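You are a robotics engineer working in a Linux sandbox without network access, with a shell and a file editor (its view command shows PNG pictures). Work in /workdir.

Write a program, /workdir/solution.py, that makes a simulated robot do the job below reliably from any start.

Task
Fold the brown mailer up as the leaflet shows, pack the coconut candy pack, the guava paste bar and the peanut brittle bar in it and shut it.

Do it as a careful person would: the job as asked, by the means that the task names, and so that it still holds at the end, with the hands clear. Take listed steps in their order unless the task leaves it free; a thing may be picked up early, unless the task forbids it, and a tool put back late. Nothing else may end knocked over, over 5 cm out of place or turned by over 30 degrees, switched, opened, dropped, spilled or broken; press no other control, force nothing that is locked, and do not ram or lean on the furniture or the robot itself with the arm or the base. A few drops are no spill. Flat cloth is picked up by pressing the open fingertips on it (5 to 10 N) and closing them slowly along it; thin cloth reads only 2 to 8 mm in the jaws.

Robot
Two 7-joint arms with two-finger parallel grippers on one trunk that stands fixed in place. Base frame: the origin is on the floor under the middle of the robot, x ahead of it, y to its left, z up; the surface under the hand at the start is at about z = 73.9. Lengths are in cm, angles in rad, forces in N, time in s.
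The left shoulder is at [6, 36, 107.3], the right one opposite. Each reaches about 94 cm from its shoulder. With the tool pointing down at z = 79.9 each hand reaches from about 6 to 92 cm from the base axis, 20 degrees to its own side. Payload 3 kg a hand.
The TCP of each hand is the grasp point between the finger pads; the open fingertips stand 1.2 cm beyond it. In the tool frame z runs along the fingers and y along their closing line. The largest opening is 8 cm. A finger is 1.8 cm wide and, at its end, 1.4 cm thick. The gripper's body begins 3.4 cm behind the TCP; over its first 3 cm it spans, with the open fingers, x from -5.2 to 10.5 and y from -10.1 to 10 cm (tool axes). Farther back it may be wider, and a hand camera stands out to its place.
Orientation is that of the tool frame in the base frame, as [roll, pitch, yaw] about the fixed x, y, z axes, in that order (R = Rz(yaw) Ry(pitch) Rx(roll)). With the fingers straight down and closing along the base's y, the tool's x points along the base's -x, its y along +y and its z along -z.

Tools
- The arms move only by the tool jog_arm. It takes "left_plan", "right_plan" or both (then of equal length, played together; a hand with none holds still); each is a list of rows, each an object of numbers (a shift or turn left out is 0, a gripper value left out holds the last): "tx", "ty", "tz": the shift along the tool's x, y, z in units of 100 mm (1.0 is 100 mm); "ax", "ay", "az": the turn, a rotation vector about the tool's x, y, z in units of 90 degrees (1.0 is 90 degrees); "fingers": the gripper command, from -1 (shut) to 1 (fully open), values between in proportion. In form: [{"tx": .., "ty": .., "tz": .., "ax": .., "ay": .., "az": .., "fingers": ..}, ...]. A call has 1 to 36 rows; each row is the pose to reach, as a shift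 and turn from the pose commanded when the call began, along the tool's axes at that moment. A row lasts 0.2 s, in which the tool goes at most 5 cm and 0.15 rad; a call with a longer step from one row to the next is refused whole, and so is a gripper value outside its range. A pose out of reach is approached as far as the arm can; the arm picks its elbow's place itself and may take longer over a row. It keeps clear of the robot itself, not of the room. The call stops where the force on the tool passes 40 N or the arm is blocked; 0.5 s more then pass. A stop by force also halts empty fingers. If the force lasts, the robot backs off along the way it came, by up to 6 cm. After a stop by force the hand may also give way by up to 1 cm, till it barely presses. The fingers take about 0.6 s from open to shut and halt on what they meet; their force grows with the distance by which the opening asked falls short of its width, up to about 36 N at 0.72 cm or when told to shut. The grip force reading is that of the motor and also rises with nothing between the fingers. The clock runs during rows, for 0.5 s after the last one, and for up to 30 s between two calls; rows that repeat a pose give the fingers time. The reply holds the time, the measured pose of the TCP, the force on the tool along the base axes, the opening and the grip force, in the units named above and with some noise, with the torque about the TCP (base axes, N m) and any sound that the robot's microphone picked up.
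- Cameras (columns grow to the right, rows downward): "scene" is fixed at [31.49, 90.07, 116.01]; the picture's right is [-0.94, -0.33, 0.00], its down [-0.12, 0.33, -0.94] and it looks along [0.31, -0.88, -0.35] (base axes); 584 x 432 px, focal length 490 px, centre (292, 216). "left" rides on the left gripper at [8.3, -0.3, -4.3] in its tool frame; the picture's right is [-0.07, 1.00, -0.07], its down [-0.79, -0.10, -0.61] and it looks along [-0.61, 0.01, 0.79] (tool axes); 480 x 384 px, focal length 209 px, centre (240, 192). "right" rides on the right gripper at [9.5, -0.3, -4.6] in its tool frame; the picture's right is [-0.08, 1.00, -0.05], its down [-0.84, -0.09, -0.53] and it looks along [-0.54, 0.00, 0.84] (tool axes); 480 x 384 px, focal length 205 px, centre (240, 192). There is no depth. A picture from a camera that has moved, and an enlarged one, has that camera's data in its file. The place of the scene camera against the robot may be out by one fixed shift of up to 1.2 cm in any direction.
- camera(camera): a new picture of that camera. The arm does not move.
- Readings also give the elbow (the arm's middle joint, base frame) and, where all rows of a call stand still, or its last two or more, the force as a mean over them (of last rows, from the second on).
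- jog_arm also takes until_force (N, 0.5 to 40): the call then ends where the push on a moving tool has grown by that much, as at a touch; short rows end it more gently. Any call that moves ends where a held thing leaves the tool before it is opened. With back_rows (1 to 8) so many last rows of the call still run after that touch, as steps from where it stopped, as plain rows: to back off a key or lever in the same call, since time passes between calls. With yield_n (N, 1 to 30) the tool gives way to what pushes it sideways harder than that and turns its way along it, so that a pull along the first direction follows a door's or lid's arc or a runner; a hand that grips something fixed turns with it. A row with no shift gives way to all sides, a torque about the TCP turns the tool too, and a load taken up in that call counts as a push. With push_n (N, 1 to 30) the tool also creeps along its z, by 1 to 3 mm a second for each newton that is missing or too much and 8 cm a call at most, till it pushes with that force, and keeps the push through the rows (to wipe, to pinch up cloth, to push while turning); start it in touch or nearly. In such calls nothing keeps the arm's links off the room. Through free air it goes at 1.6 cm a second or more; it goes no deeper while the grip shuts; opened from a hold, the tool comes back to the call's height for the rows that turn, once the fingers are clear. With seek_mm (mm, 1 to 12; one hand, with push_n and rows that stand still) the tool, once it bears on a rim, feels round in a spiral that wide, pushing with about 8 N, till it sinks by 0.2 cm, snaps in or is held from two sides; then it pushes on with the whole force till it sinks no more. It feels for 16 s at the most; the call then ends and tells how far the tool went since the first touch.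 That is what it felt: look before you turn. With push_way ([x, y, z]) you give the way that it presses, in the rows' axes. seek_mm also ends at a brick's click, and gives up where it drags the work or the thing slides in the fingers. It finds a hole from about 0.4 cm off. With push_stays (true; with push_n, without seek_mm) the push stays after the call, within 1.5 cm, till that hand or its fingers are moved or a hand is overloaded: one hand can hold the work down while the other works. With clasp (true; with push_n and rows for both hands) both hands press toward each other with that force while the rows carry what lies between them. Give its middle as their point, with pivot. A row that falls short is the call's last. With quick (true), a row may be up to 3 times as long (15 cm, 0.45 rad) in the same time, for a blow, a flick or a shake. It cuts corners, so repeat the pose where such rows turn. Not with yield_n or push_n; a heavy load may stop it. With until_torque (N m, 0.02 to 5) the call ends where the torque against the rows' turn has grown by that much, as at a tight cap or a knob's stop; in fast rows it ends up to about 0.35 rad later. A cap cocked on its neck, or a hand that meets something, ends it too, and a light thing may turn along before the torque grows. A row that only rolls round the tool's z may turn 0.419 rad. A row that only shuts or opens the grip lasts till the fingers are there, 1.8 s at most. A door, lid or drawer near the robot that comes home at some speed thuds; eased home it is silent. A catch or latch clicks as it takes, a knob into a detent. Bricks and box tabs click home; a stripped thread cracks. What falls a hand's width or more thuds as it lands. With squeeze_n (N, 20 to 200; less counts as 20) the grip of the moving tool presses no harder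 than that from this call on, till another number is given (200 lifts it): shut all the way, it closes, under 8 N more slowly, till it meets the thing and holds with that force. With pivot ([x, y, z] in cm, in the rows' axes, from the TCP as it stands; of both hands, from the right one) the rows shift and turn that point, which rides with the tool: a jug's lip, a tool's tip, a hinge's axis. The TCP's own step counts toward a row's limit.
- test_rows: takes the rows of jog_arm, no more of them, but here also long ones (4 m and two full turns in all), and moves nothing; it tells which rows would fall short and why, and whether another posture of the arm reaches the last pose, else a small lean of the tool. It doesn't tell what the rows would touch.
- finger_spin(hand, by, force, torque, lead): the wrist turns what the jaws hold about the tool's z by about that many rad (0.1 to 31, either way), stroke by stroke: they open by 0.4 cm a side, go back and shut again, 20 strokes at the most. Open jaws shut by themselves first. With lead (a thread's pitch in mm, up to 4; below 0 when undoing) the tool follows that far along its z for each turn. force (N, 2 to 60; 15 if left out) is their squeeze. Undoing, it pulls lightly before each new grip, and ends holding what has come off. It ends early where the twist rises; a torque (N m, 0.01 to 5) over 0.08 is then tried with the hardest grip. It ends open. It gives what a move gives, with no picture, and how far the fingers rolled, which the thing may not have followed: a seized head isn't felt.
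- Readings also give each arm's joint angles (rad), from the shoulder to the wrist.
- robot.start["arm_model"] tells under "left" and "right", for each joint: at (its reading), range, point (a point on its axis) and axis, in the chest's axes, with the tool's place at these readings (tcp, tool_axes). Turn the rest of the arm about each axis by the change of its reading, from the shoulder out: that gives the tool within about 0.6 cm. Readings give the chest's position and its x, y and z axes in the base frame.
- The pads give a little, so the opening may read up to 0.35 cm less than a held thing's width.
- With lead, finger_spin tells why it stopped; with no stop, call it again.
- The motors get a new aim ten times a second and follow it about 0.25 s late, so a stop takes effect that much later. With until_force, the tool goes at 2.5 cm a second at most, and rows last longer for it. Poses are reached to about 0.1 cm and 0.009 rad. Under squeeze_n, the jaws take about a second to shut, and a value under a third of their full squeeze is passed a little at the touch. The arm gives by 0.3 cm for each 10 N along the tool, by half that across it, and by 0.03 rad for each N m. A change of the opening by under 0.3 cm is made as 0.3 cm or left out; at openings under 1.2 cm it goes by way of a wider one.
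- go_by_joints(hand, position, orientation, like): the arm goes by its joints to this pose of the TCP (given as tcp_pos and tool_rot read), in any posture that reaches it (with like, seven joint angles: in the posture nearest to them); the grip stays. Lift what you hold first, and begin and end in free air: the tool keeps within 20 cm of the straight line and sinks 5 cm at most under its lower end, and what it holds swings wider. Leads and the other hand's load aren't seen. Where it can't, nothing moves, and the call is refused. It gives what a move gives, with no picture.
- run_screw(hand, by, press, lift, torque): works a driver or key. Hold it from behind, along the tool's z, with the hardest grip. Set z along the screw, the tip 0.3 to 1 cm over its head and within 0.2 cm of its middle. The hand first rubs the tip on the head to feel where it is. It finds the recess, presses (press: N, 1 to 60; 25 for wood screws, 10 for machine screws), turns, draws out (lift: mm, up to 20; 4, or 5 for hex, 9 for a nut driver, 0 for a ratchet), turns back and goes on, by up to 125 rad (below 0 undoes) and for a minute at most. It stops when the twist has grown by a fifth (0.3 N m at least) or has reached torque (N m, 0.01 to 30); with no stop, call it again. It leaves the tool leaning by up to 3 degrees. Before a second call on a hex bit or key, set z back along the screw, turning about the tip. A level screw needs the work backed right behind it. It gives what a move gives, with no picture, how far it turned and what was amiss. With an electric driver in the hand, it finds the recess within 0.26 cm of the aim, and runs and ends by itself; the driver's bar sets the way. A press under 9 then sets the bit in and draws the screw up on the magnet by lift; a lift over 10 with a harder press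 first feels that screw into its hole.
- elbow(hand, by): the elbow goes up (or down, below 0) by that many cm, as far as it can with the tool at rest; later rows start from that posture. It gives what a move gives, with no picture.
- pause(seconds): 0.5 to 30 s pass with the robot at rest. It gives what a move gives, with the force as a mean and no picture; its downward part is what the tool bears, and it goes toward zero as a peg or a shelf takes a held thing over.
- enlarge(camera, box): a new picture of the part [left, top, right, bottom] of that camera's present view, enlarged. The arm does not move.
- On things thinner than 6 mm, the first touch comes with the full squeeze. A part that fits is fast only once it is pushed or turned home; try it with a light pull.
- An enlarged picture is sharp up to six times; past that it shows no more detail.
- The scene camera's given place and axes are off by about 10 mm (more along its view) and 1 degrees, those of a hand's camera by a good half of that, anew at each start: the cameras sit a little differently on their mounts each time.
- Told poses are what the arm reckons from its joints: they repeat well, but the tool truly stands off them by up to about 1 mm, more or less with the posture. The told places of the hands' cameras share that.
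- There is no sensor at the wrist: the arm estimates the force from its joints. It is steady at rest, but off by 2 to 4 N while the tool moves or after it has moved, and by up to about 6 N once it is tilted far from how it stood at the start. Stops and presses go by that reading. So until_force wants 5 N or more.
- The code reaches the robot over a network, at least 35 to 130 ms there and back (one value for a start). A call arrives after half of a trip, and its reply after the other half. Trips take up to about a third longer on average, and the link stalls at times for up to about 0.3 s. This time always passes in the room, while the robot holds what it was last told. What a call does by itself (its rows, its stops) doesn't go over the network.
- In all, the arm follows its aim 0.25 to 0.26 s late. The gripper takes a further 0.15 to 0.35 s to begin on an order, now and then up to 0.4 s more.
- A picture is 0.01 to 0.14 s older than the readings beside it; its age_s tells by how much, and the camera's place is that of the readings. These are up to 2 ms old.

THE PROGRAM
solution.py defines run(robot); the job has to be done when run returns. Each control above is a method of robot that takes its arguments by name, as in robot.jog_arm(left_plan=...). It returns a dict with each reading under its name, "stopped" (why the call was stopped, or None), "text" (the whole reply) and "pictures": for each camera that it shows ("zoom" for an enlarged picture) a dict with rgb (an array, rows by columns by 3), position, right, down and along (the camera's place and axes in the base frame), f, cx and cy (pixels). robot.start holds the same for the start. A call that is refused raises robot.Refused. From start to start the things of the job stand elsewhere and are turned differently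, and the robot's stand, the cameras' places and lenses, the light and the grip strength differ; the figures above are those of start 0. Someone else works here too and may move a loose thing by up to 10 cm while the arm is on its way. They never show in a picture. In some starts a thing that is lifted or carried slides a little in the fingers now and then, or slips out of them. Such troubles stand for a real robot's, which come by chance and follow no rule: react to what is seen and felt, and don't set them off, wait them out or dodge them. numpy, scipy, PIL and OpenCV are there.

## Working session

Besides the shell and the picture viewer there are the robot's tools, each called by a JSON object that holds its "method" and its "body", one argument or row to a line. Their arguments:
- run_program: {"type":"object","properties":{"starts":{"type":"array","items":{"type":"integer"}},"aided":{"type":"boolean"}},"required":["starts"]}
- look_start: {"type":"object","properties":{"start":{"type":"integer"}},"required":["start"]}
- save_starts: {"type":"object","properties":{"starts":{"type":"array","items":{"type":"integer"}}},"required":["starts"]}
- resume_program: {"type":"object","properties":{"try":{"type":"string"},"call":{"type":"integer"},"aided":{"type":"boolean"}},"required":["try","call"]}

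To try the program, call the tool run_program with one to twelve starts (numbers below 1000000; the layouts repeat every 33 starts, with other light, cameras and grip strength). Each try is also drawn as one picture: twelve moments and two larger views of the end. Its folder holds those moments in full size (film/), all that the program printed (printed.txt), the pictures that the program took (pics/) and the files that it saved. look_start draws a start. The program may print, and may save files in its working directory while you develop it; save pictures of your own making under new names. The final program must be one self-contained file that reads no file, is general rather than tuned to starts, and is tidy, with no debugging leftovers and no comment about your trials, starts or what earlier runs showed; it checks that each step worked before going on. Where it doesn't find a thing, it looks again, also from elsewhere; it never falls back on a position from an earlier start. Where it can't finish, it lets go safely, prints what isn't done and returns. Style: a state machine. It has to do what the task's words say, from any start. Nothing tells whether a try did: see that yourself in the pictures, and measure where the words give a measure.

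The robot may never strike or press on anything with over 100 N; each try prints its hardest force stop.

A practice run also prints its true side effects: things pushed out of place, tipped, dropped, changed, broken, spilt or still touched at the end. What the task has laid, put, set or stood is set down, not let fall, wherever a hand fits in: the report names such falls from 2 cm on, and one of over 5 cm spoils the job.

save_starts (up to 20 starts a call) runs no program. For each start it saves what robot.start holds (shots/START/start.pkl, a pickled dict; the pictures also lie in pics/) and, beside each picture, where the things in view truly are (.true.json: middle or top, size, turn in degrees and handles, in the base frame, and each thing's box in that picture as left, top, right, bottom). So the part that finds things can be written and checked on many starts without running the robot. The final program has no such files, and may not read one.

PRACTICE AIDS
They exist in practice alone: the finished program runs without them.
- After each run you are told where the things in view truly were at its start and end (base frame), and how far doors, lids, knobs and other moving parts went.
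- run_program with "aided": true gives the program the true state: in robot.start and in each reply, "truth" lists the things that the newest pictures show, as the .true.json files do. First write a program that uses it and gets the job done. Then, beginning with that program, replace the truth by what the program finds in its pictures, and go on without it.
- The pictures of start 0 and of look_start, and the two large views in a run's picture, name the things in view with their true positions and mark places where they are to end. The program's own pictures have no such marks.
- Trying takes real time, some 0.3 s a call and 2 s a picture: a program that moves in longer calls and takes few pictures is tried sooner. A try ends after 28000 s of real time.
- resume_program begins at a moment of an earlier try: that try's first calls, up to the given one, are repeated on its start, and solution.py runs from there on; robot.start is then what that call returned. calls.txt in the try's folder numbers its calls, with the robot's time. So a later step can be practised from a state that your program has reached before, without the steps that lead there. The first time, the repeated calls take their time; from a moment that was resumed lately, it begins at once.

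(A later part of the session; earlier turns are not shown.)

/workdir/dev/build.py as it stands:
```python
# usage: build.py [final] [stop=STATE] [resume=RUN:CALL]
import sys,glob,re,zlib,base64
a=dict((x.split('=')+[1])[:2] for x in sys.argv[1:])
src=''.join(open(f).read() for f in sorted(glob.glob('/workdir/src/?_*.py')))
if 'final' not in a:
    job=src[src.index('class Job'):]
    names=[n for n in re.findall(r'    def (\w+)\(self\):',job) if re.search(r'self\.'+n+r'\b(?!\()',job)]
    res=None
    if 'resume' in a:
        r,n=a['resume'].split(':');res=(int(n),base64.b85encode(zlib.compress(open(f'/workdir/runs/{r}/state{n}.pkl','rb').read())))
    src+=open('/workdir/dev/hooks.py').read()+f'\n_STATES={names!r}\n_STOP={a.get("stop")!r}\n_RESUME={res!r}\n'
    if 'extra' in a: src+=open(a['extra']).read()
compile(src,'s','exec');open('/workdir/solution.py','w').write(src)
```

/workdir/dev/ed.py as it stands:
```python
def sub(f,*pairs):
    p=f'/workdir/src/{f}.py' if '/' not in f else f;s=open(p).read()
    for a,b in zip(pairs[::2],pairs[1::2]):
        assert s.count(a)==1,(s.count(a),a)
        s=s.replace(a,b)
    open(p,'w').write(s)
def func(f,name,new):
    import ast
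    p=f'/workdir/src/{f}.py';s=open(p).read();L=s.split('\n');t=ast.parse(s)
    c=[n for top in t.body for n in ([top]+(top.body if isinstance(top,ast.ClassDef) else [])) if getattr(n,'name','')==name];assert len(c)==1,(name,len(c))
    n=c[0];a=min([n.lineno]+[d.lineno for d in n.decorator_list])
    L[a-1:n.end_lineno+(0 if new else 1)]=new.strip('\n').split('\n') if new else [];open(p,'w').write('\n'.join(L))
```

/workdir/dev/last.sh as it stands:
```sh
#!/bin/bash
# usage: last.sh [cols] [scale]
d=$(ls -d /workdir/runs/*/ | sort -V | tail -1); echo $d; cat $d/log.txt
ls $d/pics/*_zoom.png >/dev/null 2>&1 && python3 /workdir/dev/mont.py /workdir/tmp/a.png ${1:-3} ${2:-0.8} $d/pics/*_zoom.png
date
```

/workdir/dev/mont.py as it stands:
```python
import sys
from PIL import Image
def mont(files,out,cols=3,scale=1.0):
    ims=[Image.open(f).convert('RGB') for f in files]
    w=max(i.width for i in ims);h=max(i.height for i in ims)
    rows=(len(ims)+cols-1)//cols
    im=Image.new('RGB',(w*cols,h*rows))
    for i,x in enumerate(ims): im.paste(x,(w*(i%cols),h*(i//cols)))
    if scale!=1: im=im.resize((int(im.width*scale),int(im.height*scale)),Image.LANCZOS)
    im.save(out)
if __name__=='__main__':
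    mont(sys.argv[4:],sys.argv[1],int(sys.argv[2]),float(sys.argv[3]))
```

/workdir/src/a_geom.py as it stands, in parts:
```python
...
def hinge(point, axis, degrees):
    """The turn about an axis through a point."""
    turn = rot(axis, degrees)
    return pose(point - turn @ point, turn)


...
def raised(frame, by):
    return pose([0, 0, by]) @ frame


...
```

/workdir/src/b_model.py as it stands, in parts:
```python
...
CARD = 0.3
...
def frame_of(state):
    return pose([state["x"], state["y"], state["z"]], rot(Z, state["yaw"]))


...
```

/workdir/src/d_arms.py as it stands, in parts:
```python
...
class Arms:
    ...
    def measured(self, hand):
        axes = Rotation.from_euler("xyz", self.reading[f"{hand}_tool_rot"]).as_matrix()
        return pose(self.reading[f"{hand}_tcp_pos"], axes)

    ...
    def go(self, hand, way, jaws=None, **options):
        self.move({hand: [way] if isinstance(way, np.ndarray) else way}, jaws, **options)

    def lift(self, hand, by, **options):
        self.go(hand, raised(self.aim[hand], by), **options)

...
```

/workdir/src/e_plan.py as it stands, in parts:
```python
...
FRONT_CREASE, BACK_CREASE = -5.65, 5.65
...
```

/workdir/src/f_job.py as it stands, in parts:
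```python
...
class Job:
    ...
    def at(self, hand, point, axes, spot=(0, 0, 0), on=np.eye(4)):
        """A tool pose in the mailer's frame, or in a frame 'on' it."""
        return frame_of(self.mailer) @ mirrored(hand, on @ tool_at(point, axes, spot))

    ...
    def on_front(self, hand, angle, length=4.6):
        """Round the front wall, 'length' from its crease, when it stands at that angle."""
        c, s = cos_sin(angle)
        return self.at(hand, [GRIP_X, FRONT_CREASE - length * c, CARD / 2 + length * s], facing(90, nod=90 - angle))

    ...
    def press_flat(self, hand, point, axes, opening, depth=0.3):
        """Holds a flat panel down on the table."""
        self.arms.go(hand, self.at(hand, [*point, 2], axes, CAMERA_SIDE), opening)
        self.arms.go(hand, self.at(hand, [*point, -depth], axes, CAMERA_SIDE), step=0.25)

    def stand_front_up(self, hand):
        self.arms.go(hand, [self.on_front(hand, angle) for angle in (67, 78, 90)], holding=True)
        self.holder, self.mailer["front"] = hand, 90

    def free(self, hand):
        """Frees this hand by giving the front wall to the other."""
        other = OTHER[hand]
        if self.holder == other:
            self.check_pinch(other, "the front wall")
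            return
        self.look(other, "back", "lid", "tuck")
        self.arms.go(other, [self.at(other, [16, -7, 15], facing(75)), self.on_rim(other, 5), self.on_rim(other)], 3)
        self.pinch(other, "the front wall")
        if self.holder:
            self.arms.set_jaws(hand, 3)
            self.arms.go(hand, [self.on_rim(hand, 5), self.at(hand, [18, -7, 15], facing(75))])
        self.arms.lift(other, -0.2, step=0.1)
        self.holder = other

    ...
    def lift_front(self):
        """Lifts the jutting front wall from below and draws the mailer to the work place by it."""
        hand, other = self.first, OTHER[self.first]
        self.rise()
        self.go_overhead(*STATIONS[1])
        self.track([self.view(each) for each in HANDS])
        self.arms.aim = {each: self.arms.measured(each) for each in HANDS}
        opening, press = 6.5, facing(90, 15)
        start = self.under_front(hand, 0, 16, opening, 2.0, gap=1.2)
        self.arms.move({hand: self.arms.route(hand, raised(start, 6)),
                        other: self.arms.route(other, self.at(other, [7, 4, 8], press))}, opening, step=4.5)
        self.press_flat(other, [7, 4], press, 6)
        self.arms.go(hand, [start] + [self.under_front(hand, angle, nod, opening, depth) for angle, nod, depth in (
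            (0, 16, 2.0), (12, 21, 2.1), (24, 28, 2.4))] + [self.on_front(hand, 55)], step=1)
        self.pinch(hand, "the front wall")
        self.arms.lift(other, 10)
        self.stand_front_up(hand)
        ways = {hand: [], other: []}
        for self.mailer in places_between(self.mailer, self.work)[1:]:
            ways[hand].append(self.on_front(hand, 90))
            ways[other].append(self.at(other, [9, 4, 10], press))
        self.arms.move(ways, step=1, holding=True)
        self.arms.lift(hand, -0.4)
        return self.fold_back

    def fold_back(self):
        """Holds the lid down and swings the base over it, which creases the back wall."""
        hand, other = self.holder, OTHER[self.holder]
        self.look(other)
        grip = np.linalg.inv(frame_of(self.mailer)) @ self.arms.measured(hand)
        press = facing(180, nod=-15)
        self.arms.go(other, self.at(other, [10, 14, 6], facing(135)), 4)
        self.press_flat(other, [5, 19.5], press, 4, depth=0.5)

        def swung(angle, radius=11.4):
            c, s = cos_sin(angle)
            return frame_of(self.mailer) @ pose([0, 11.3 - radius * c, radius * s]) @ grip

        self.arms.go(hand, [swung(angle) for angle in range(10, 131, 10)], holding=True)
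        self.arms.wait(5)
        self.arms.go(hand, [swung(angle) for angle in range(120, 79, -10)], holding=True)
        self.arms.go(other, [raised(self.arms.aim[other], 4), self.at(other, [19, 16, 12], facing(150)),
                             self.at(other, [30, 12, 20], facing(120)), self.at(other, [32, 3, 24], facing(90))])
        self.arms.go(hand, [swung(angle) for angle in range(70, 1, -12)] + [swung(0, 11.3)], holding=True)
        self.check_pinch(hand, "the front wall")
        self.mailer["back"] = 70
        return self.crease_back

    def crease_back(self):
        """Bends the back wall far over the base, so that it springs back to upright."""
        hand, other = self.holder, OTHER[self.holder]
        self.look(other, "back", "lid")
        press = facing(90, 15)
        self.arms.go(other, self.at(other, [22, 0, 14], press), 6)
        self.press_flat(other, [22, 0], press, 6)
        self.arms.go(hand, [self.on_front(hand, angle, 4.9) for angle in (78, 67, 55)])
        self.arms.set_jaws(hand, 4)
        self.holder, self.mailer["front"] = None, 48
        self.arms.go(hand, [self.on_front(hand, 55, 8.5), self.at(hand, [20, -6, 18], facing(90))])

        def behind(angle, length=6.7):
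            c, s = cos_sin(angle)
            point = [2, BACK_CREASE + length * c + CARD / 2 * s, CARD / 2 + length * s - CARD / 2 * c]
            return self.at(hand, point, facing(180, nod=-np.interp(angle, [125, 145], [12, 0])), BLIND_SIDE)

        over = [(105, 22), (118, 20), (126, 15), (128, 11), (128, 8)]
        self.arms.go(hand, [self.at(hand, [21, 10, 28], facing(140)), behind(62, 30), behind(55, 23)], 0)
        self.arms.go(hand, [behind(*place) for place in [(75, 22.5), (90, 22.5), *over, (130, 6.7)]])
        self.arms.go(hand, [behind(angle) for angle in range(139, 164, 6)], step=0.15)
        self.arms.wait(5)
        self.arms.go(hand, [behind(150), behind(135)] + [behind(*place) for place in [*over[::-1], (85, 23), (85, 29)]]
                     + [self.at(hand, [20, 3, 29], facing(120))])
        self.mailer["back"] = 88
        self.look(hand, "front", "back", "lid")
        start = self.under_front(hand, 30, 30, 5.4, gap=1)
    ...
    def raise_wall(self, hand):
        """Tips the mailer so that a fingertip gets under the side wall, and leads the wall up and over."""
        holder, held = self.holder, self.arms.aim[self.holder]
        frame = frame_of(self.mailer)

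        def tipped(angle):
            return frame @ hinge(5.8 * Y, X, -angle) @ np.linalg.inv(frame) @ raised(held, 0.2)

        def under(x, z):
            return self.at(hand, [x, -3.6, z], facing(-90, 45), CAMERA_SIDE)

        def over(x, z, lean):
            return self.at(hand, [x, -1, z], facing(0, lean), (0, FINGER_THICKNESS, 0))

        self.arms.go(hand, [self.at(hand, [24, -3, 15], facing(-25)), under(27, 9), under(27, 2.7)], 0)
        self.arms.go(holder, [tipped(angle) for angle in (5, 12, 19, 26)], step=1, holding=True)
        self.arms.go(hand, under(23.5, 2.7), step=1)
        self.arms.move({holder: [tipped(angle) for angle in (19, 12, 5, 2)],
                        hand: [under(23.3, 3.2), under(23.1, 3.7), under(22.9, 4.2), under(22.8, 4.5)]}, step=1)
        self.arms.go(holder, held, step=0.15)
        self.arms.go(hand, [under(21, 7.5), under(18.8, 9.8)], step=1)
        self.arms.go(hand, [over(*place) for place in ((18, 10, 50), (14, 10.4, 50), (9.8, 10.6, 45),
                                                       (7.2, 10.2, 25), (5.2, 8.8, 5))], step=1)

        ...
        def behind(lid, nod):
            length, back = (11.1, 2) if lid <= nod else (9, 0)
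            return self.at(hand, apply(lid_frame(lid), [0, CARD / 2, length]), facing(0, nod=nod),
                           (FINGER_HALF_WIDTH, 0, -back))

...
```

View /workdir/tmp/a.png

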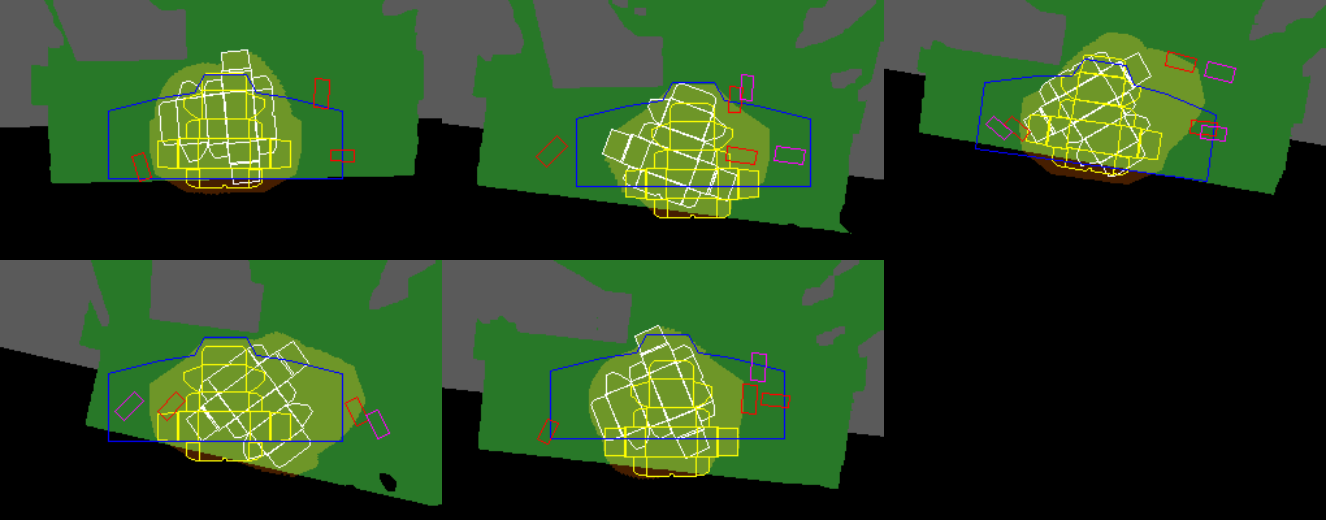

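{"method": "run_program", "body": {
  "starts": [6],
  "aided": true
}}

```text
start 6: the program ran to its end; ended at 153 s after 87 calls; force stops 1, the hardest at 40 N; side effects: sweets box lid is still touched; sweets box right inner is still touched; picture: runs/078_start6/film.png
truly, at the start (base frame, cm): brown mailer middle [41.4, -2.8, 74.3], turned -110.0 degrees; coconut candy pack middle [46.5, 42.3, 75.0]; brown mailer inside top [41.8, -3.0, 74.5], turned -110.0 degrees; guava paste bar middle [44.9, -30.5, 75.0], turned -99.0 degrees; peanut brittle bar middle [66.4, -28.1, 75.0], turned 175.0 degrees; brown mailer right lid wing middle [54.8, -20.0, 74.3], turned to 0.0 degrees (shut 90.0, open 0.0); brown mailer left wall top middle [47.5, 13.8, 74.3], turned to 0.0 degrees (shut 90.0, open 0.0); brown mailer left inner wall middle [48.9, 17.5, 74.3], turned to 0.0 degrees (shut 90.0, open 0.0); brown mailer right back ear middle [45.9, -17.3, 74.3], turned to 0.0 degrees (shut 90.0, open 0.0); brown mailer left outer wall middle [46.1, 9.9, 74.3], turned to -0.0 degrees (shut 90.0, open 0.0); brown mailer left back ear middle [54.2, 5.2, 74.3], turned to 0.0 degrees (shut 90.0, open 0.0); brown mailer right inner wall middle [33.9, -23.2, 74.3], turned to 0.0 degrees (shut 90.0, open 0.0); brown mailer right wall top middle [35.3, -19.4, 74.3], turned to 0.0 degrees (shut 90.0, open 0.0); brown mailer left front ear middle [36.9, 11.7, 74.3], turned to -0.0 degrees (shut 90.0, open 0.0); brown mailer left lid wing middle [62.8, 1.5, 74.3], turned to 0.0 degrees (shut 90.0, open 0.0); brown mailer right outer wall middle [36.7, -15.6, 74.3], turned to -0.0 degrees (shut 90.0, open 0.0)
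truly, at the end (base frame, cm): brown mailer middle [36.6, -4.0, 74.3], turned -87.0 degrees; coconut candy pack middle [46.5, 42.3, 75.0]; brown mailer inside top [37.0, -4.0, 74.5], turned -87.0 degrees; guava paste bar middle [45.0, -41.0, 75.0], turned -114.0 degrees; peanut brittle bar middle [66.4, -28.1, 75.0], turned 175.0 degrees; brown mailer right inner wall middle [37.6, -25.7, 74.3], turned to 0.1 degrees (shut 90.0, open 0.0); brown mailer right wall top middle [37.4, -21.7, 74.3], turned to -0.1 degrees (shut 90.0, open 0.0); brown mailer tuck flap middle [32.7, -4.2, 94.0], turned to -3.7 degrees (shut 90.0, open 0.0); brown mailer lid middle [36.7, -4.0, 86.0], turned to 4.7 degrees (shut 90.0, open 0.0); brown mailer right outer wall middle [37.3, -17.6, 74.3], turned to 0.0 degrees (shut 90.0, open 0.0); brown mailer right back ear middle [41.4, -15.8, 77.6], turned to 0.2 degrees (shut 90.0, open 0.0); brown mailer left lid wing middle [36.2, 7.5, 86.0], turned to 0.6 degrees (shut 90.0, open 0.0); brown mailer right front ear middle [28.8, -16.4, 76.7], turned to 0.0 degrees (shut 90.0, open 0.0); brown mailer right lid wing middle [37.3, -15.5, 86.0], turned to 0.2 degrees (shut 90.0, open 0.0); brown mailer back wall middle [40.8, -3.8, 77.8], turned to 113.4 degrees (shut 90.0, open 0.0); brown mailer front wall middle [28.2, -4.4, 76.7], turned to 40.5 degrees (shut 90.0, open 0.0)
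truly, parts that move: brown mailer right lid wing turns from 90 (shut) to 0 (open) degrees: 0 at the start, 0 to 0.2 on the way, 0.2 at the end; brown mailer left wall top turns from 90 (shut) to 0 (open) degrees: 0 at the start, 0 to 0 on the way, -0 at the end; brown mailer left inner wall turns from 90 (shut) to 0 (open) degrees: 0 at the start, 0 to 0 on the way, -0 at the end; brown mailer right back ear turns from 90 (shut) to 0 (open) degrees: 0 at the start, 0 to 0.2 on the way, 0.2 at the end; brown mailer left outer wall turns from 90 (shut) to 0 (open) degrees: -0 at the start, -0 to 0.8 on the way, 0.1 at the end; brown mailer left back ear turns from 90 (shut) to 0 (open) degrees: 0 at the start, 0 to 0.7 on the way, 0.7 at the end; brown mailer right inner wall turns from 90 (shut) to 0 (open) degrees: 0 at the start, 0 to 1.1 on the way, 0.1 at the end; brown mailer right wall top turns from 90 (shut) to 0 (open) degrees: 0 at the start, -0.2 to 0.9 on the way, -0.1 at the end
```

```bash
cd /workdir; bash dev/last.sh
```

```text
/workdir/runs/078_start6/
survey #0 t0   
   fit#10l 1269 0.97 [-0.33 0.30 0.1 1.0] -> [-0.10 0.05 0.0 0.3] |  off0.06,0.005
feel_table #10 t13  [-0.10 0.05 0.0 0.3] 
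   fit#24l 1271 0.97 [-0.08 0.05 -0.1 0.1] -> [-0.08 0.05 -0.1 0.1] |  off0.10,0.003
plan_slide #24 t37  [-0.08 0.05 -0.1 0.1] 
   fit#28l 454 1.00 [0.32 0.01 -0.1 1.0] -> [-0.09 0.08 -0.1 0.4] |  off0.10,0.006
park_sweet #28 t42  [-0.09 0.08 -0.1 0.4] 
plan_slide #41 t63  [-0.07 0.09 -0.1 0.1] 
   fit#45l 457 0.99 [0.32 0.01 -0.1 1.0] -> [-0.06 0.05 -0.1 0.4] |  off0.13,0.006
slide_blank #45 t68  [-0.06 0.05 -0.1 0.4] 
   fit#49l 151 0.68 [-0.04 0.05 -0.1 0.1] -> [0.08 0.04 -0.1 0.2] |  off0.09,0.008
lift_front #53 t83  [0.00 0.52 -0.1 -1.1] 
   fit#57l 379 0.81 [-0.00 0.52 -0.1 -1.1] -> [-0.03 -0.04 -0.1 0.2] |  off0.01,0.006
fold_back #67 t106 FW=91 [-0.51 -0.14 -0.1 -0.5] {'press_flat': 15, 'lift_front': 28, 'pinch': 14}
   fit#69r 216 0.79 [-0.51 -0.13 -0.1 -0.5] -> [-0.08 0.09 -0.1 0.1] |  off0.14,0.006
crease_back #77 t132 BW=58 [-0.16 0.26 -0.1 0.4] {'look': 29, 'fold_back': 27, 'press_flat': 28}
   fit#79r 159 0.72 [-0.16 0.20 -0.1 0.5] -> [-0.02 0.08 -0.1 0.0] back=57 lid=3 |  off0.02,0.006
   ! 87 crease_back {'stopped': 'stopped in row 11 (left hand): the force on the tool passed its limit at 40 N (the readings are from after the stop); the commanded pose is now the measured one'}
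   TROUBLE 87 crease_back>go>move stopped in row 11 (left hand): the force on the tool passed its limit at 40 N (the readings are from after the stop); the commanded pose is now the measured one BW=113 FW=40 lid=5 TF=-4
    ~~~~~~~~~~~~^^^^^^^^^^^^^^^^^^^^^^^^^^^^^^^^^^^^^^^^^^^^^^^^^^^^^^^^^^^^^^^^^^^^^^^^^^^^^^^^^
  File "solution.py", line 524, in go
    self.move({hand: [way] if isinstance(way, np.ndarray) else way}, jaws, **options)
    ~~~~~~~~~^^^^^^^^^^^^^^^^^^^^^^^^^^^^^^^^^^^^^^^^^^^^^^^^^^^^^^^^^^^^^^^^^^^^^^^^
  File "solution.py", line 520, in move
    raise Trouble(stop)
<run_path>.Trouble: stopped in row 11 (left hand): the force on the tool passed its limit at 40 N (the readings are from after the stop); the commanded pose is now the measured one

work [ 38  -4 -90] [ 34.95  -3.5  -90.  ] left
END #87 t153 real219  {'press_flat': 21, 'crease_back': 22}
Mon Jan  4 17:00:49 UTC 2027
```

```bash
cd /workdir; grep -E '^(1[1-9]|2[0-4]|5[0-3]|5[89]|[678][0-9]) ' runs/078_start6/detail.txt | sed 's/  */ /g' | cut -c1-150; ls runs/078_start6/film
```

```text
11 feel_table L[-21.9 -9.6 1.1]F[-1 0 -1]w0.0 rF[-1 -2 -1] [-0.07 0.05 0.0 0.1]
12 feel_table L[-22. -9.6 0.9]F[-1 -1 1]w0.0 rF[-1 -2 -1] [-0.07 0.05 0.0 0.1]
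13 feel_table L[-22. -9.5 0.6]F[-1 0 1]w0.0 rF[ 0 -2 -1] [-0.07 0.05 0.0 0.1]
14 feel_table L[-22. -9.5 0.3]F[-1 1 2]w0.0 rF[ 0 -2 -1] [-0.07 0.05 0.0 0.1]
15 feel_table L[-22. -9.6 0.1]F[0 1 1]w0.0 rF[-1 -2 -1] [-0.07 0.05 0.0 0.1]
16 feel_table L[-22. -9.6 0.1]F[-1 -2 12]w0.0 rF[ 0 -2 -1] [-0.07 0.05 0.0 0.1]
17 feel_table L[-22. -9.6 29.7]F[-1 0 -1]w0.0 rF[-1 -2 -2] [-0.07 0.06 0.0 0.1]
18 feel_table lF[0 0 0] R[19.7 19.2 1.2]F[-1 -1 -1]w0.0 [-0.08 0.04 0.0 0.1]
19 feel_table lF[ 0 -1 0] R[19.7 19.2 0.9]F[-1 -1 -1]w0.0 [-0.08 0.04 0.0 0.1]
20 feel_table lF[ 0 -1 0] R[19.7 19.2 0.6]F[-1 -1 0]w0.0 [-0.08 0.04 0.0 0.1]
21 feel_table lF[ 0 -1 0] R[19.7 19.2 0.3]F[0 0 0]w0.0 [-0.08 0.04 0.0 0.1]
22 feel_table lF[ 0 -1 0] R[19.6 19.2 0.1]F[-1 0 1]w0.0 [-0.08 0.04 0.0 0.1]
23 feel_table lF[ 0 -1 0] R[19.6 19.2 0.1]F[ 1 -3 10]w0.0 [-0.08 0.04 0.0 0.1]
24 feel_table lF[ 0 0 -1] R[19.7 19.2 29.7]F[-1 -1 -2]w0.0 [-0.08 0.05 0.0 0.1]
50 slide_blank L[-16.3 -7.9 2.5]F[-1 0 1]w0.0 R[16.3 7.7 2.4]F[-1 -1 0]w0.0 [0.08 0.04 -0.1 0.2]
51 slide_blank L[-16.2 -7.8 0.1]F[ 0 1 -1]w0.0 R[16.3 7.8 0.1]F[ 0 -1 0]w0.0 [0.08 0.04 -0.1 0.2]
52 slide_blank L[ -9.3 -18.2 0.2]F[-1 -1 -1]w0.0 R[15.2 6.5 0.1]F[ 2 -1 -1]w0.0 [2.77 -5.28 -0.1 19.1]
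53 slide_blank L[-16.2 -7.7 5.9]F[ 0 -1 -3]w0.0 R[16.2 7.7 5.9]F[-1 -1 -3]w0.0 [0.00 0.52 -0.1 -1.1]
58 lift_front L[ -7.6 -10.6 4.9]F[0 0 0]w6.47 R[6.9 4. 8. ]F[-1 -1 -1]w6.47 [-0.03 -0.03 -0.1 0.2]
59 press_flat lF[-1 -1 -1] R[6. 3.9 2.2]F[-1 -2 -1]w5.97 [-0.03 -0.03 -0.1 0.2]
60 press_flat lF[-1 -1 -1] R[6. 4.1 0.5]F[-2 -6 14]w6.0 [-0.03 -0.03 -0.1 0.2]
61 lift_front L[-7.6 -8.3 3.7]F[-2 -2 -5]w6.5 rF[-2 -1 15] FW=24 [-0.14 0.41 0.0 -1.6]
62 pinch L[-7.6 -8.4 3.9]F[-1 -4 -3]w1.3 rF[-3 0 14] FW=44 [-0.14 0.59 -0.1 -2.6]
63 pinch L[-7.5 -8.2 4.1]F[-2 0 5]w0.35 rF[-3 0 14] FW=51 [-0.14 0.55 -0.1 -2.5]
64 lift_front lF[-2 0 6] R[6. 4. 9.9]F[-1 -1 -3]w5.97 [-0.22 0.67 0.0 -1.6]
65 stand_front_up L[-7.4 -5.3 5.3]F[ 3 2 12]w0.32 rF[-1 -1 -3] FW=86 [-0.34 0.73 -0.1 -0.7]
66 lift_front L[-7.5 -5.6 5.3]F[-3 -7 17]w0.26 R[ 8.9 4. 10. ]F[-1 -2 -2]w5.97 FW=91 [-0.51 -0.14 -0.1 -0.5]
67 lift_front L[-7.5 -5.6 5.3]F[-4 -7 27]w0.26 rF[-1 -2 -3] [-0.51 -0.14 -0.1 -0.5]
68 look lF[-3 -7 28] R[17.9 -2.9 20.9]F[-1 -2 -1]w7.97 [-0.51 -0.13 -0.1 -0.5]
70 fold_back lF[-3 -7 26] R[10.1 14. 5.9]F[-1 -2 0]w3.97 [-0.08 0.09 -0.1 0.1]
71 press_flat lF[-3 -8 27] R[ 5. 18.7 2.3]F[-1 -2 -2]w3.97 [-0.08 0.09 -0.1 0.0]
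72 press_flat lF[-3 -6 24] R[ 5.1 18.7 0.5]F[ 2 -7 17]w3.97 [-0.08 0.09 -0.1 0.0]
73 fold_back L[-7.1 13.2 14.2]F[-1 -1 7]w0.26 rF[ 0 -2 15] BW=128 FW=-37 [-0.15 9.61 4.4 -0.2 t128]
74 fold_back lF[0 0 6] rF[ 0 -1 14] [-0.15 9.61 4.4 -0.2 t128]
75 fold_back L[-7.1 3.8 16.5]F[-2 1 -1]w0.26 rF[ 1 -1 14] BW=78 FW=12 [-0.11 4.93 5.6 -0.1 t78]
76 fold_back lF[ 0 1 -1] R[32. 2.9 23.9]F[-1 0 -2]w3.97 BW=79 FW=11 [-0.07 4.88 5.6 0.1 t80]
77 fold_back L[-7. -5.5 5.3]F[-1 1 2]w0.26 rF[-2 0 -1] BW=58 FW=90 [-0.16 0.26 -0.1 0.4]
78 look lF[0 0 0] R[18. -3. 21.]F[-1 -1 -1]w7.97 [-0.16 0.20 -0.1 0.5]
80 crease_back lF[ 0 -2 1] R[21.9 -0. 14. ]F[-3 -3 0]w5.97 [-0.02 0.07 -0.1 -0.0]
81 press_flat lF[ 0 -3 2] R[21. 0.1 2.2]F[-1 -2 -1]w5.97 [-0.03 0.08 -0.1 -0.0]
82 press_flat lF[ 0 -2 2] R[21.1 0.1 0.5]F[-3 -1 20]w6.0 [-0.03 0.10 -0.1 0.1]
83 crease_back L[-7.2 -8.5 4.3]F[12 2 4]w0.26 rF[-5 -1 20] FW=54 ROW=-3 [-0.10 0.24 0.1 -0.4 t1]
84 crease_back L[-7.2 -8.5 4.3]F[-1 0 1]w3.97 rF[-4 -1 21] FW=40 ROW=-0 [-0.10 0.21 -0.1 -0.2]
85 crease_back L[-20. -6. 17.9]F[ 0 -1 0]w3.97 rF[-5 0 20] [-0.10 0.21 -0.1 -0.2]
86 crease_back L[-2. 19.8 18.6]F[-1 0 -1]w0.0 rF[ 2 -5 20] BW=65 TF=-4 [0.28 -1.42 -0.1 3.2]
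87 crease_back L[-2.1 -2.9 16.6]F[0 1 0]w0.58 rF[-1 -2 -2] BW=113 lid=5 [0.42 -1.25 -0.1 2.6]
00_0s.png
01_13s.png
02_27s.png
03_39s.png
04_53s.png
05_64s.png
06_84s.png
07_97s.png
08_109s.png
09_125s.png
10_140s.png
11_153s.png
```

View /workdir/runs/078_start6/film.png

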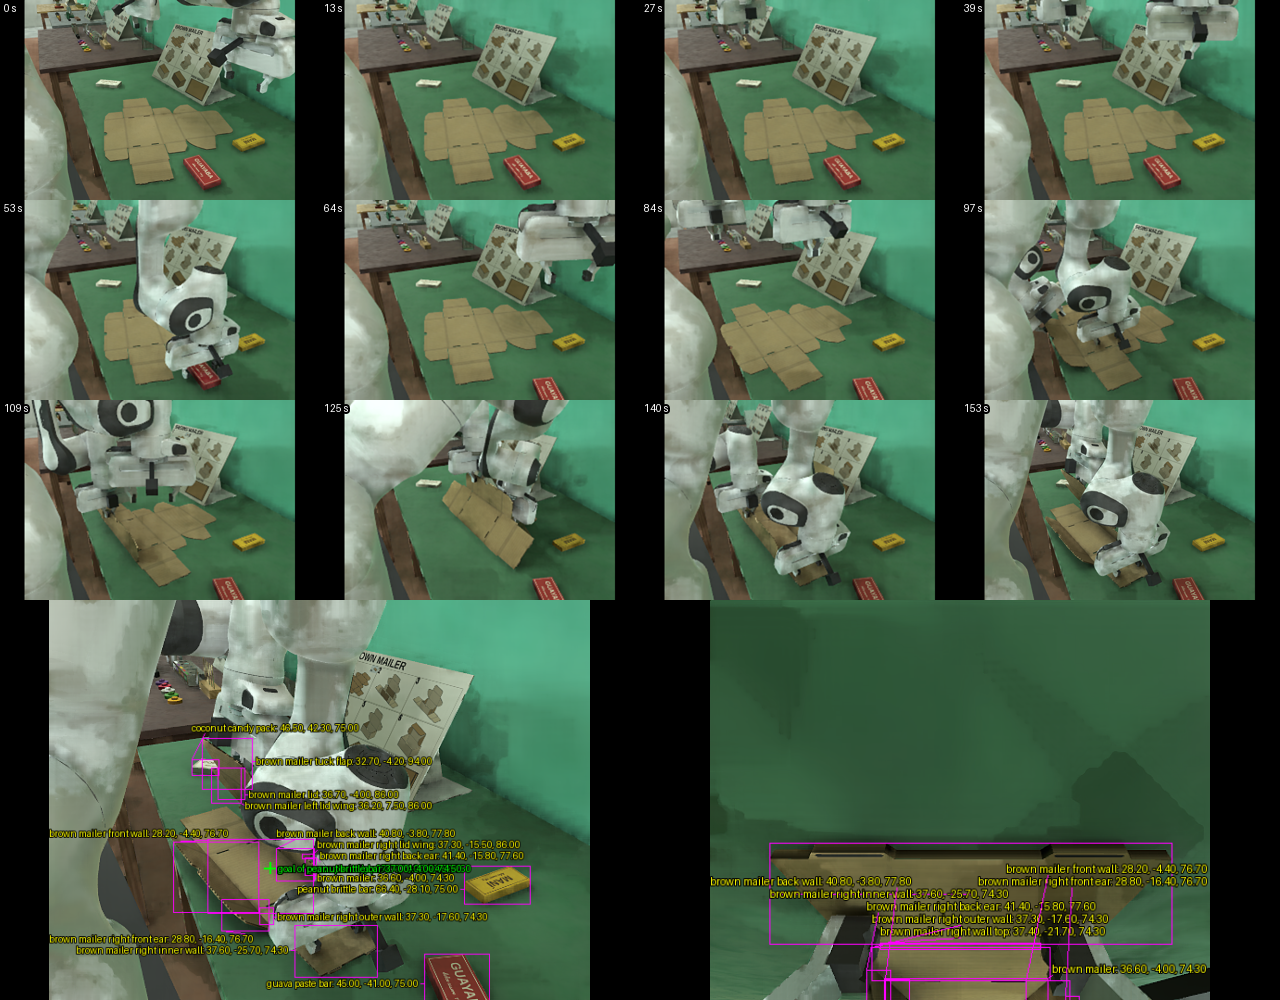

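```bash
cd /workdir; for r in 043 052; do echo == $r; cat runs/${r}_start0/log.txt | sed 's/  */ /g; s/|.*//; s/[lr]\[[^]]*\]F/F/g' | grep -E 'BW|FW|FE' | cut -c1-70 | tr '\n' ';'; echo; done; ls runs | grep -v start0 | tr '\n' ' '; grep -l later runs/*/log.txt | while read f; do echo $f; grep -B3 -A1 later $f | sed 's/  */ /g; s/|.*//; s/[lr]\[[^]]*\]F\[[^]]*\]//g' | tr '\n' ';'; echo; done
```

```text
== 043
in F[-2 -4 -4] F[ 1 -2 16] FW=29 RBE=1 RLW=1 ;pinch F[ 0 -1 1] F[ 0 -1 15] FW=53 ;90 F[ 0 -2 5] F[ 0 -2 0] FW=88 ;141 F[-1 2 20] F[ 5 -4 17] BW=139 FW=-55 LOW=-2 lid=6 RBE=-1 ROW=-2 ;80 F[-1 2 -1] F[ 5 -4 16] BW=76 FW=12 lid=1 ;free F[ 1 0 -1] F[ 0 -1 -1] BW=82 FW=8 LOW=-1 ROW=-0 ;0 F[ 0 -1 2] F[ 0 -2 -2] BW=65 FW=89 LOW=0 ;nudge BW=92 RBE=0 ;nudged BW=79 ;later BW=77 ;
== 052
press F[-1 -4 14] BW=66 FW=89 ;131 F[0 1 1] BW=129 FW=49 lid=2 ;139 F[0 1 4] BW=136 LBE=-2 RBE=-2 ;145 F[-2 3 6] BW=140 LBE=-8 RBE=-8 ;151 F[-4 3 11] BW=145 LBE=-17 RBE=-17 ;157 F[-4 4 18] BW=148 LBE=-27 RBE=-27 ;163 F[-6 2 24] BW=153 LBE=-40 RBE=-40 ;w F[-3 -2 9] BW=159 FW=47 LBE=-68 RBE=-68 ;rest BW=97 RBE=-35 ;pinch w0.24 T[-0.01 0.01 0.19] F[ 0 -2 -1] FW=56 ;down F[-4 -2 11] BW=92 FW=90 LBE=-35 ;fe BW=80 RFE=153 RLW=-1 ;rest RFE=90 ;be F[3 0 1] BW=95 ;be F[ 3 -3 1] BW=93 lid=-0 RBE=-67 ;
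003_start1 004_start27 005_start27 006_start27 007_start27 008_start27 009_start27 010_start27 011_start27 012_start27 013_start23 014_start23 015_start23 016_start23 017_start23 018_start27 019_start23 020_start23 021_start23 022_start23 023_start8 024_start8 047_start3 047_start33 047_start7 047_start8 047_start9 075_start1 075_start19 075_start26 075_start29 075_start6 076_start18 077_start6 078_start6 runs/007_start27/log.txt
a 20 r [ 8.06 -8.34 2.44] F[-1. -0.2 -0.3] w8.01 FW=1 LBE=1 LFE=1 ;a 30 r [ 8.12 -7.87 3.57] F[-1.2 1. -1.1] w8.01 FW=1 LBE=1 LFE=1 ;let go r [ 8.24 -9.78 4.56] F[-0.5 0.7 -0.3] w8.01 FW=1 LBE=1 LFE=1 ;later l [-15.01 0.2 0.31] F[-2.9 -3.8 25.1] w8.01 r [ 8.26 -9.83 4.59] F[-1.1 0.4 0.1] w8.01 FW=1 LBE=1 LFE=1 ;
runs/010_start27/log.txt
b 70 r [11.73 19.49 5.6 ] F[-0.2 0.2 0. ] w0.0 RLW=1 ;b 50 r [13.45 19.41 4.53] F[-2.9 0.9 -0.3] w0.0 RLW=1 ;b 30 r [14.72 19.53 3.02] F[-1.8 -0.7 -0.3] w0.0 RLW=1 ;later r [14.68 19.52 3.03] F[-1.8 -0.7 -0.3] w0.0 RLW=1 ;
runs/013_start23/log.txt
b 55 r [ 8.09 19.53 6.17] F[0.7 0. 1.7] w8.01 ;b 135 r [ 1.26 19.51 3.5 ] F[-1.4 1.7 2. ] w8.01 ;b 60 r [ 7.78 19.51 6.44] F[ 1. -1.3 0.9] w8.01 ;later r [ 7.87 19.52 6.43] F[ 0.8 -1.4 2. ] w8.01 ;later r [ 7.87 19.52 6.43] F[ 0.9 -1.5 2.1] w8.01 ;
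runs/014_start23/log.txt
b 55 r [ 8.25 19.49 6.19] F[-1.9 -0. 1.3] w8.01 LBE=1 LFE=1 RLW=26 ;b 135 r [ 1.29 19.44 3.43] F[1.2 0.5 3.1] w8.01 LBE=1 LFE=1 RLW=26 ;b 60 r [ 7.87 19.47 6.43] F[2. 0.4 3.1] w8.01 LBE=1 LFE=1 RLW=26 ;later r [ 7.86 19.45 6.44] F[1.2 1.5 2.7] w8.01 LBE=1 LFE=1 RLW=26 ;later r [ 7.86 19.45 6.44] F[1.1 1.5 2.8] w8.01 LBE=1 LFE=1 RLW=26 ;
runs/015_start23/log.txt
 back 75 r [11.08 19.44 5.13] F[-0.7 -1.1 1.3] w0.0 LBE=1 RLW=79 ;to 165 r [ 4.55 19.43 1.66] F[-1.1 0.2 2.5] w0.0 LBE=1 RLW=165 ; back 90 r [ 9.69 19.42 5.32] F[-0.9 0. 1.9] w0.0 LBE=1 RLW=91 ;later r [ 9.66 19.43 5.33] F[-1. -0.1 2.2] w0.0 LBE=1 RLW=92 ;later r [ 9.66 19.43 5.33] F[-1.1 -0.1 2.1] w0.0 LBE=1 RLW=92 ;
runs/017_start23/log.txt
 back 60 203.9 84.0 None [-0.11, -0.38, -0.18];to 170 hold 10 216.4 170.1 [-0.17, -0.22, 2.06] [-0.06, 0.0, -0.16]; back 90 218.6 102.0 None [-0.36, -0.17, -0.11];later 224.2 102.0 [-1.59, 1.9, 1.03] [-0.36, -0.21, -0.11];inside 226.7 102.0 None [-0.19, -0.02, -0.14];
runs/035_start0/log.txt
80   BW=75 FW=13 lid=2 ;free   BW=79 FW=10 ;0   BW=64 FW=89 LOW=0 ROW=0 ;later ;63.7;later ;63.8;
runs/043_start0/log.txt
0   BW=65 FW=89 LOW=0 ;nudge BW=92 RBE=0 ;nudged BW=79 ;later BW=77 ;
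```

```bash
cd /workdir; python3 - <<'E'
import sys;sys.path.insert(0,'dev')
from ed import *
func('f_job','stand_front_up','''
    def bear_down(self, hand):
        """Lowers the held front wall till the mailer stands on the table under a light push."""
        for _ in range(6):
            give = self.arms.measured(hand)[2, 3] - self.arms.aim[hand][2, 3]
            if 0.14 < give < 0.32:
                return
            self.arms.lift(hand, give - 0.23, step=0.15)

    def swung(self, tool, crease, angle):
        """A tool pose turned about the front or the back crease of the base."""
        frame = frame_of(self.mailer)
        return frame @ hinge(crease * Y + CARD / 2 * Z, X, angle) @ np.linalg.inv(frame) @ tool

    def stand_front_up(self, hand):
        self.arms.go(hand, [self.on_front(hand, angle, 5) for angle in (67, 78, 90)], holding=True)
        self.holder, self.mailer["front"] = hand, 90
''')
sub('f_job','''self.at(other, [7, 4, 8], press))}, opening, step=4.5)
        self.press_flat(other, [7, 4], press, 6)''','''self.at(other, [4, 4, 8], press))}, opening, step=4.5)
        self.press_flat(other, [4, 4], press, 7)''',
'(0, 16, 2.0), (12, 21, 2.1), (24, 28, 2.4))]','(0, 16, 2.0), (6, 22, 2.0), (12, 27, 2.1), (24, 33, 2.4))]',
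'''        self.arms.lift(other, 10)
        self.stand_front_up(hand)''','''        self.arms.go(other, [raised(self.arms.aim[other], 3), self.at(other, [10, 4, 10], press)])
        self.stand_front_up(hand)''',
'ways[hand].append(self.on_front(hand, 90))','ways[hand].append(self.on_front(hand, 90, 5))','self.at(other, [9, 4, 10], press)','self.at(other, [10, 4, 10], press)',
'''holding=True)
        self.arms.lift(hand, -0.4)''','''holding=True)
        self.bear_down(hand)''',
'''        self.stand_front_up(hand)
        self.arms.lift(hand, -0.4)''','''        self.stand_front_up(hand)
        self.bear_down(hand)''',
'self.arms.lift(other, -0.2, step=0.1)','self.bear_down(other)',
'self.press_flat(other, [5, 19.5], press, 4, depth=0.5)','self.press_flat(other, [5, 20], press, 4, depth=0.5)',
'range(10, 131, 10)','(*range(10, 131, 10), 135)',
'self.mailer["back"] = 70','self.mailer["back"] = 62',
'[self.on_front(hand, angle, 4.9) for angle in (78, 67, 55)]','[self.swung(self.arms.aim[hand], FRONT_CREASE, angle) for angle in (12, 23, 35)]',
'over = [(105, 22), (118, 20), (126, 15), (128, 11), (128, 8)]','over, rest = [(105, 22.5), (118, 22), (129, 21), (130, 15), (130, 8)], self.mailer["back"]',
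'behind(62, 30), behind(55, 23)]','behind(rest, 29.5),\n                            behind(rest - 5, 27), behind(rest - 4, 23)]',
'''        def swung(angle, radius=11.4):''','''        def carried(angle, radius=11.4):''',
)
p='src/f_job.py';s=open(p).read().replace('[swung(','[carried(');open(p,'w').write(s)
sub('f_job','''        frame = frame_of(self.mailer)

        def tipped(angle):
            return frame @ hinge(5.8 * Y, X, -angle) @ np.linalg.inv(frame) @ raised(held, 0.2)''','''
        def tipped(angle):
            return self.swung(raised(held, 0.2), BACK_CREASE, -angle)''')
E
python3 dev/build.py resume=078_start6:53; cat > dev/det.sh <<'E'
#!/bin/bash
# usage: det.sh from to [run]
d=${3:+/workdir/runs/$3}; d=${d:-$(ls -d /workdir/runs/*/ | sort -V | tail -1)}
awk -v a=$1 -v b=$2 '$1+0>=a && $1+0<=b' $d/detail.txt | sed 's/  */ /g; s/\[ /[/g; s/\. / /g' | cut -c1-150
E
```

```text
(no output)
```

{"method": "resume_program", "body": {
  "try": "078_start6",
  "call": 53,
  "aided": true
}}

```text
start 6: the program ran to its end; ended at 153 s after 35 calls; force stops 1, the hardest at 73 N; side effects: sweets box lid is still touched; sweets box flap is still touched; sweets box right inner is still touched; picture: runs/079_start6/film.png
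truly, at the start (base frame, cm): brown mailer middle [41.4, -2.8, 74.3], turned -110.0 degrees; coconut candy pack middle [46.5, 42.3, 75.0]; brown mailer inside top [41.8, -3.0, 74.5], turned -110.0 degrees; guava paste bar middle [44.9, -30.5, 75.0], turned -99.0 degrees; peanut brittle bar middle [66.4, -28.1, 75.0], turned 175.0 degrees; brown mailer right lid wing middle [54.8, -20.0, 74.3], turned to 0.0 degrees (shut 90.0, open 0.0); brown mailer left wall top middle [47.5, 13.8, 74.3], turned to 0.0 degrees (shut 90.0, open 0.0); brown mailer left inner wall middle [48.9, 17.5, 74.3], turned to 0.0 degrees (shut 90.0, open 0.0); brown mailer right back ear middle [45.9, -17.3, 74.3], turned to 0.0 degrees (shut 90.0, open 0.0); brown mailer left outer wall middle [46.1, 9.9, 74.3], turned to -0.0 degrees (shut 90.0, open 0.0); brown mailer left back ear middle [54.2, 5.2, 74.3], turned to 0.0 degrees (shut 90.0, open 0.0); brown mailer right inner wall middle [33.9, -23.2, 74.3], turned to 0.0 degrees (shut 90.0, open 0.0); brown mailer right wall top middle [35.3, -19.4, 74.3], turned to 0.0 degrees (shut 90.0, open 0.0); brown mailer left front ear middle [36.9, 11.7, 74.3], turned to -0.0 degrees (shut 90.0, open 0.0); brown mailer left lid wing middle [62.8, 1.5, 74.3], turned to 0.0 degrees (shut 90.0, open 0.0); brown mailer right outer wall middle [36.7, -15.6, 74.3], turned to -0.0 degrees (shut 90.0, open 0.0)
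truly, at the end (base frame, cm): brown mailer middle [38.3, -3.7, 74.3], turned -91.0 degrees; coconut candy pack middle [46.5, 42.3, 75.0]; brown mailer inside top [38.7, -3.7, 74.5], turned -91.0 degrees; guava paste bar middle [45.0, -41.0, 75.0], turned -114.0 degrees; peanut brittle bar middle [66.4, -28.1, 75.0], turned 175.0 degrees; brown mailer right inner wall middle [38.0, -25.4, 74.3], turned to 0.1 degrees (shut 90.0, open 0.0); brown mailer right wall top middle [38.1, -21.4, 74.3], turned to -0.1 degrees (shut 90.0, open 0.0); brown mailer tuck flap middle [29.7, -3.6, 90.9], turned to 0.0 degrees (shut 90.0, open 0.0); brown mailer lid middle [35.7, -3.7, 84.4], turned to 5.0 degrees (shut 90.0, open 0.0); brown mailer right outer wall middle [38.1, -17.3, 74.3], turned to -0.0 degrees (shut 90.0, open 0.0); brown mailer right back ear middle [41.6, -15.7, 77.2], turned to 0.1 degrees (shut 90.0, open 0.0); brown mailer left lid wing middle [35.8, 7.8, 84.3], turned to 0.4 degrees (shut 90.0, open 0.0); brown mailer right front ear middle [30.2, -15.6, 77.1], turned to 0.0 degrees (shut 90.0, open 0.0); brown mailer front wall middle [30.2, -3.6, 77.2], turned to 50.2 degrees (shut 90.0, open 0.0); brown mailer right lid wing middle [35.6, -15.1, 84.3], turned to 0.2 degrees (shut 90.0, open 0.0); brown mailer back wall middle [41.6, -3.7, 77.3], turned to 127.2 degrees (shut 90.0, open 0.0)
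truly, parts that move: brown mailer right lid wing turns from 90 (shut) to 0 (open) degrees: 0 at the start, 0 to 0.2 on the way, 0.2 at the end; brown mailer left wall top turns from 90 (shut) to 0 (open) degrees: 0 at the start, 0 to 0 on the way, 0 at the end; brown mailer left inner wall turns from 90 (shut) to 0 (open) degrees: 0 at the start, 0 to 0 on the way, 0 at the end; brown mailer right back ear turns from 90 (shut) to 0 (open) degrees: 0 at the start, 0 to 0.1 on the way, 0.1 at the end; brown mailer left outer wall turns from 90 (shut) to 0 (open) degrees: -0 at the start, -0.2 to 0.5 on the way, 0.1 at the end; brown mailer left back ear turns from 90 (shut) to 0 (open) degrees: 0 at the start, 0 to 0.5 on the way, 0.3 at the end; brown mailer right inner wall turns from 90 (shut) to 0 (open) degrees: 0 at the start, 0 to 0.2 on the way, 0.1 at the end; brown mailer right wall top turns from 90 (shut) to 0 (open) degrees: 0 at the start, -0.2 to 0 on the way, -0.1 at the end
```

```bash
cd /workdir; bash dev/last.sh
```

```text
/workdir/runs/079_start6/
lift_front #53 t0   
   fit#57l 380 0.81 [-0.00 0.52 -0.1 -1.1] -> [-0.01 -0.04 -0.1 0.2] |  off0.03,0.006
fold_back #68 t107 FW=90 [-0.20 0.04 -0.1 -0.2] {'press_flat': 17, 'lift_front': 16, 'pinch': 15}
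   fit#70r 207 0.77 [-0.20 0.04 -0.1 -0.2] -> [-0.04 0.10 -0.1 -0.1] |  off0.14,0.008
crease_back #78 t132 BW=60 [-0.11 0.09 -0.1 -0.2] {'press_flat': 23, 'fold_back': 20}
   fit#80r 149 0.69 [-0.13 0.09 -0.1 -0.1] -> [0.21 -0.05 -0.1 0.2] back=60 lid=1 |  off0.07,0.007
   ! 88 crease_back {'stopped': 'stopped in row 14 (right hand): the force on the tool passed its limit at 73 N (the readings are from after the stop); the commanded pose is now the measured one'}
   TROUBLE 88 crease_back>go>move stopped in row 14 (right hand): the force on the tool passed its limit at 73 N (the readings are from after the stop); the commanded pose is now the measured one BW=127 FW=50 lid=5
    ~~~~~~~~~~~~^^^^^^^^^^^^^^^^^^^^^^^^^^^^^^^^^^^^^^^^^^^^^^^^^^^^^^^^^^^^^^^^^^^^^^^^^^^^^^^^^
  File "solution.py", line 524, in go
    self.move({hand: [way] if isinstance(way, np.ndarray) else way}, jaws, **options)
    ~~~~~~~~~^^^^^^^^^^^^^^^^^^^^^^^^^^^^^^^^^^^^^^^^^^^^^^^^^^^^^^^^^^^^^^^^^^^^^^^^
  File "solution.py", line 520, in move
    raise Trouble(stop)
<run_path>.Trouble: stopped in row 14 (right hand): the force on the tool passed its limit at 73 N (the readings are from after the stop); the commanded pose is now the measured one

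work [ 38  -4 -90] [ 34.95  -3.5  -90.  ] left
END #88 t153 real140  {'press_flat': 23, 'crease_back': 22}
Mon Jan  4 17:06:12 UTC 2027
```

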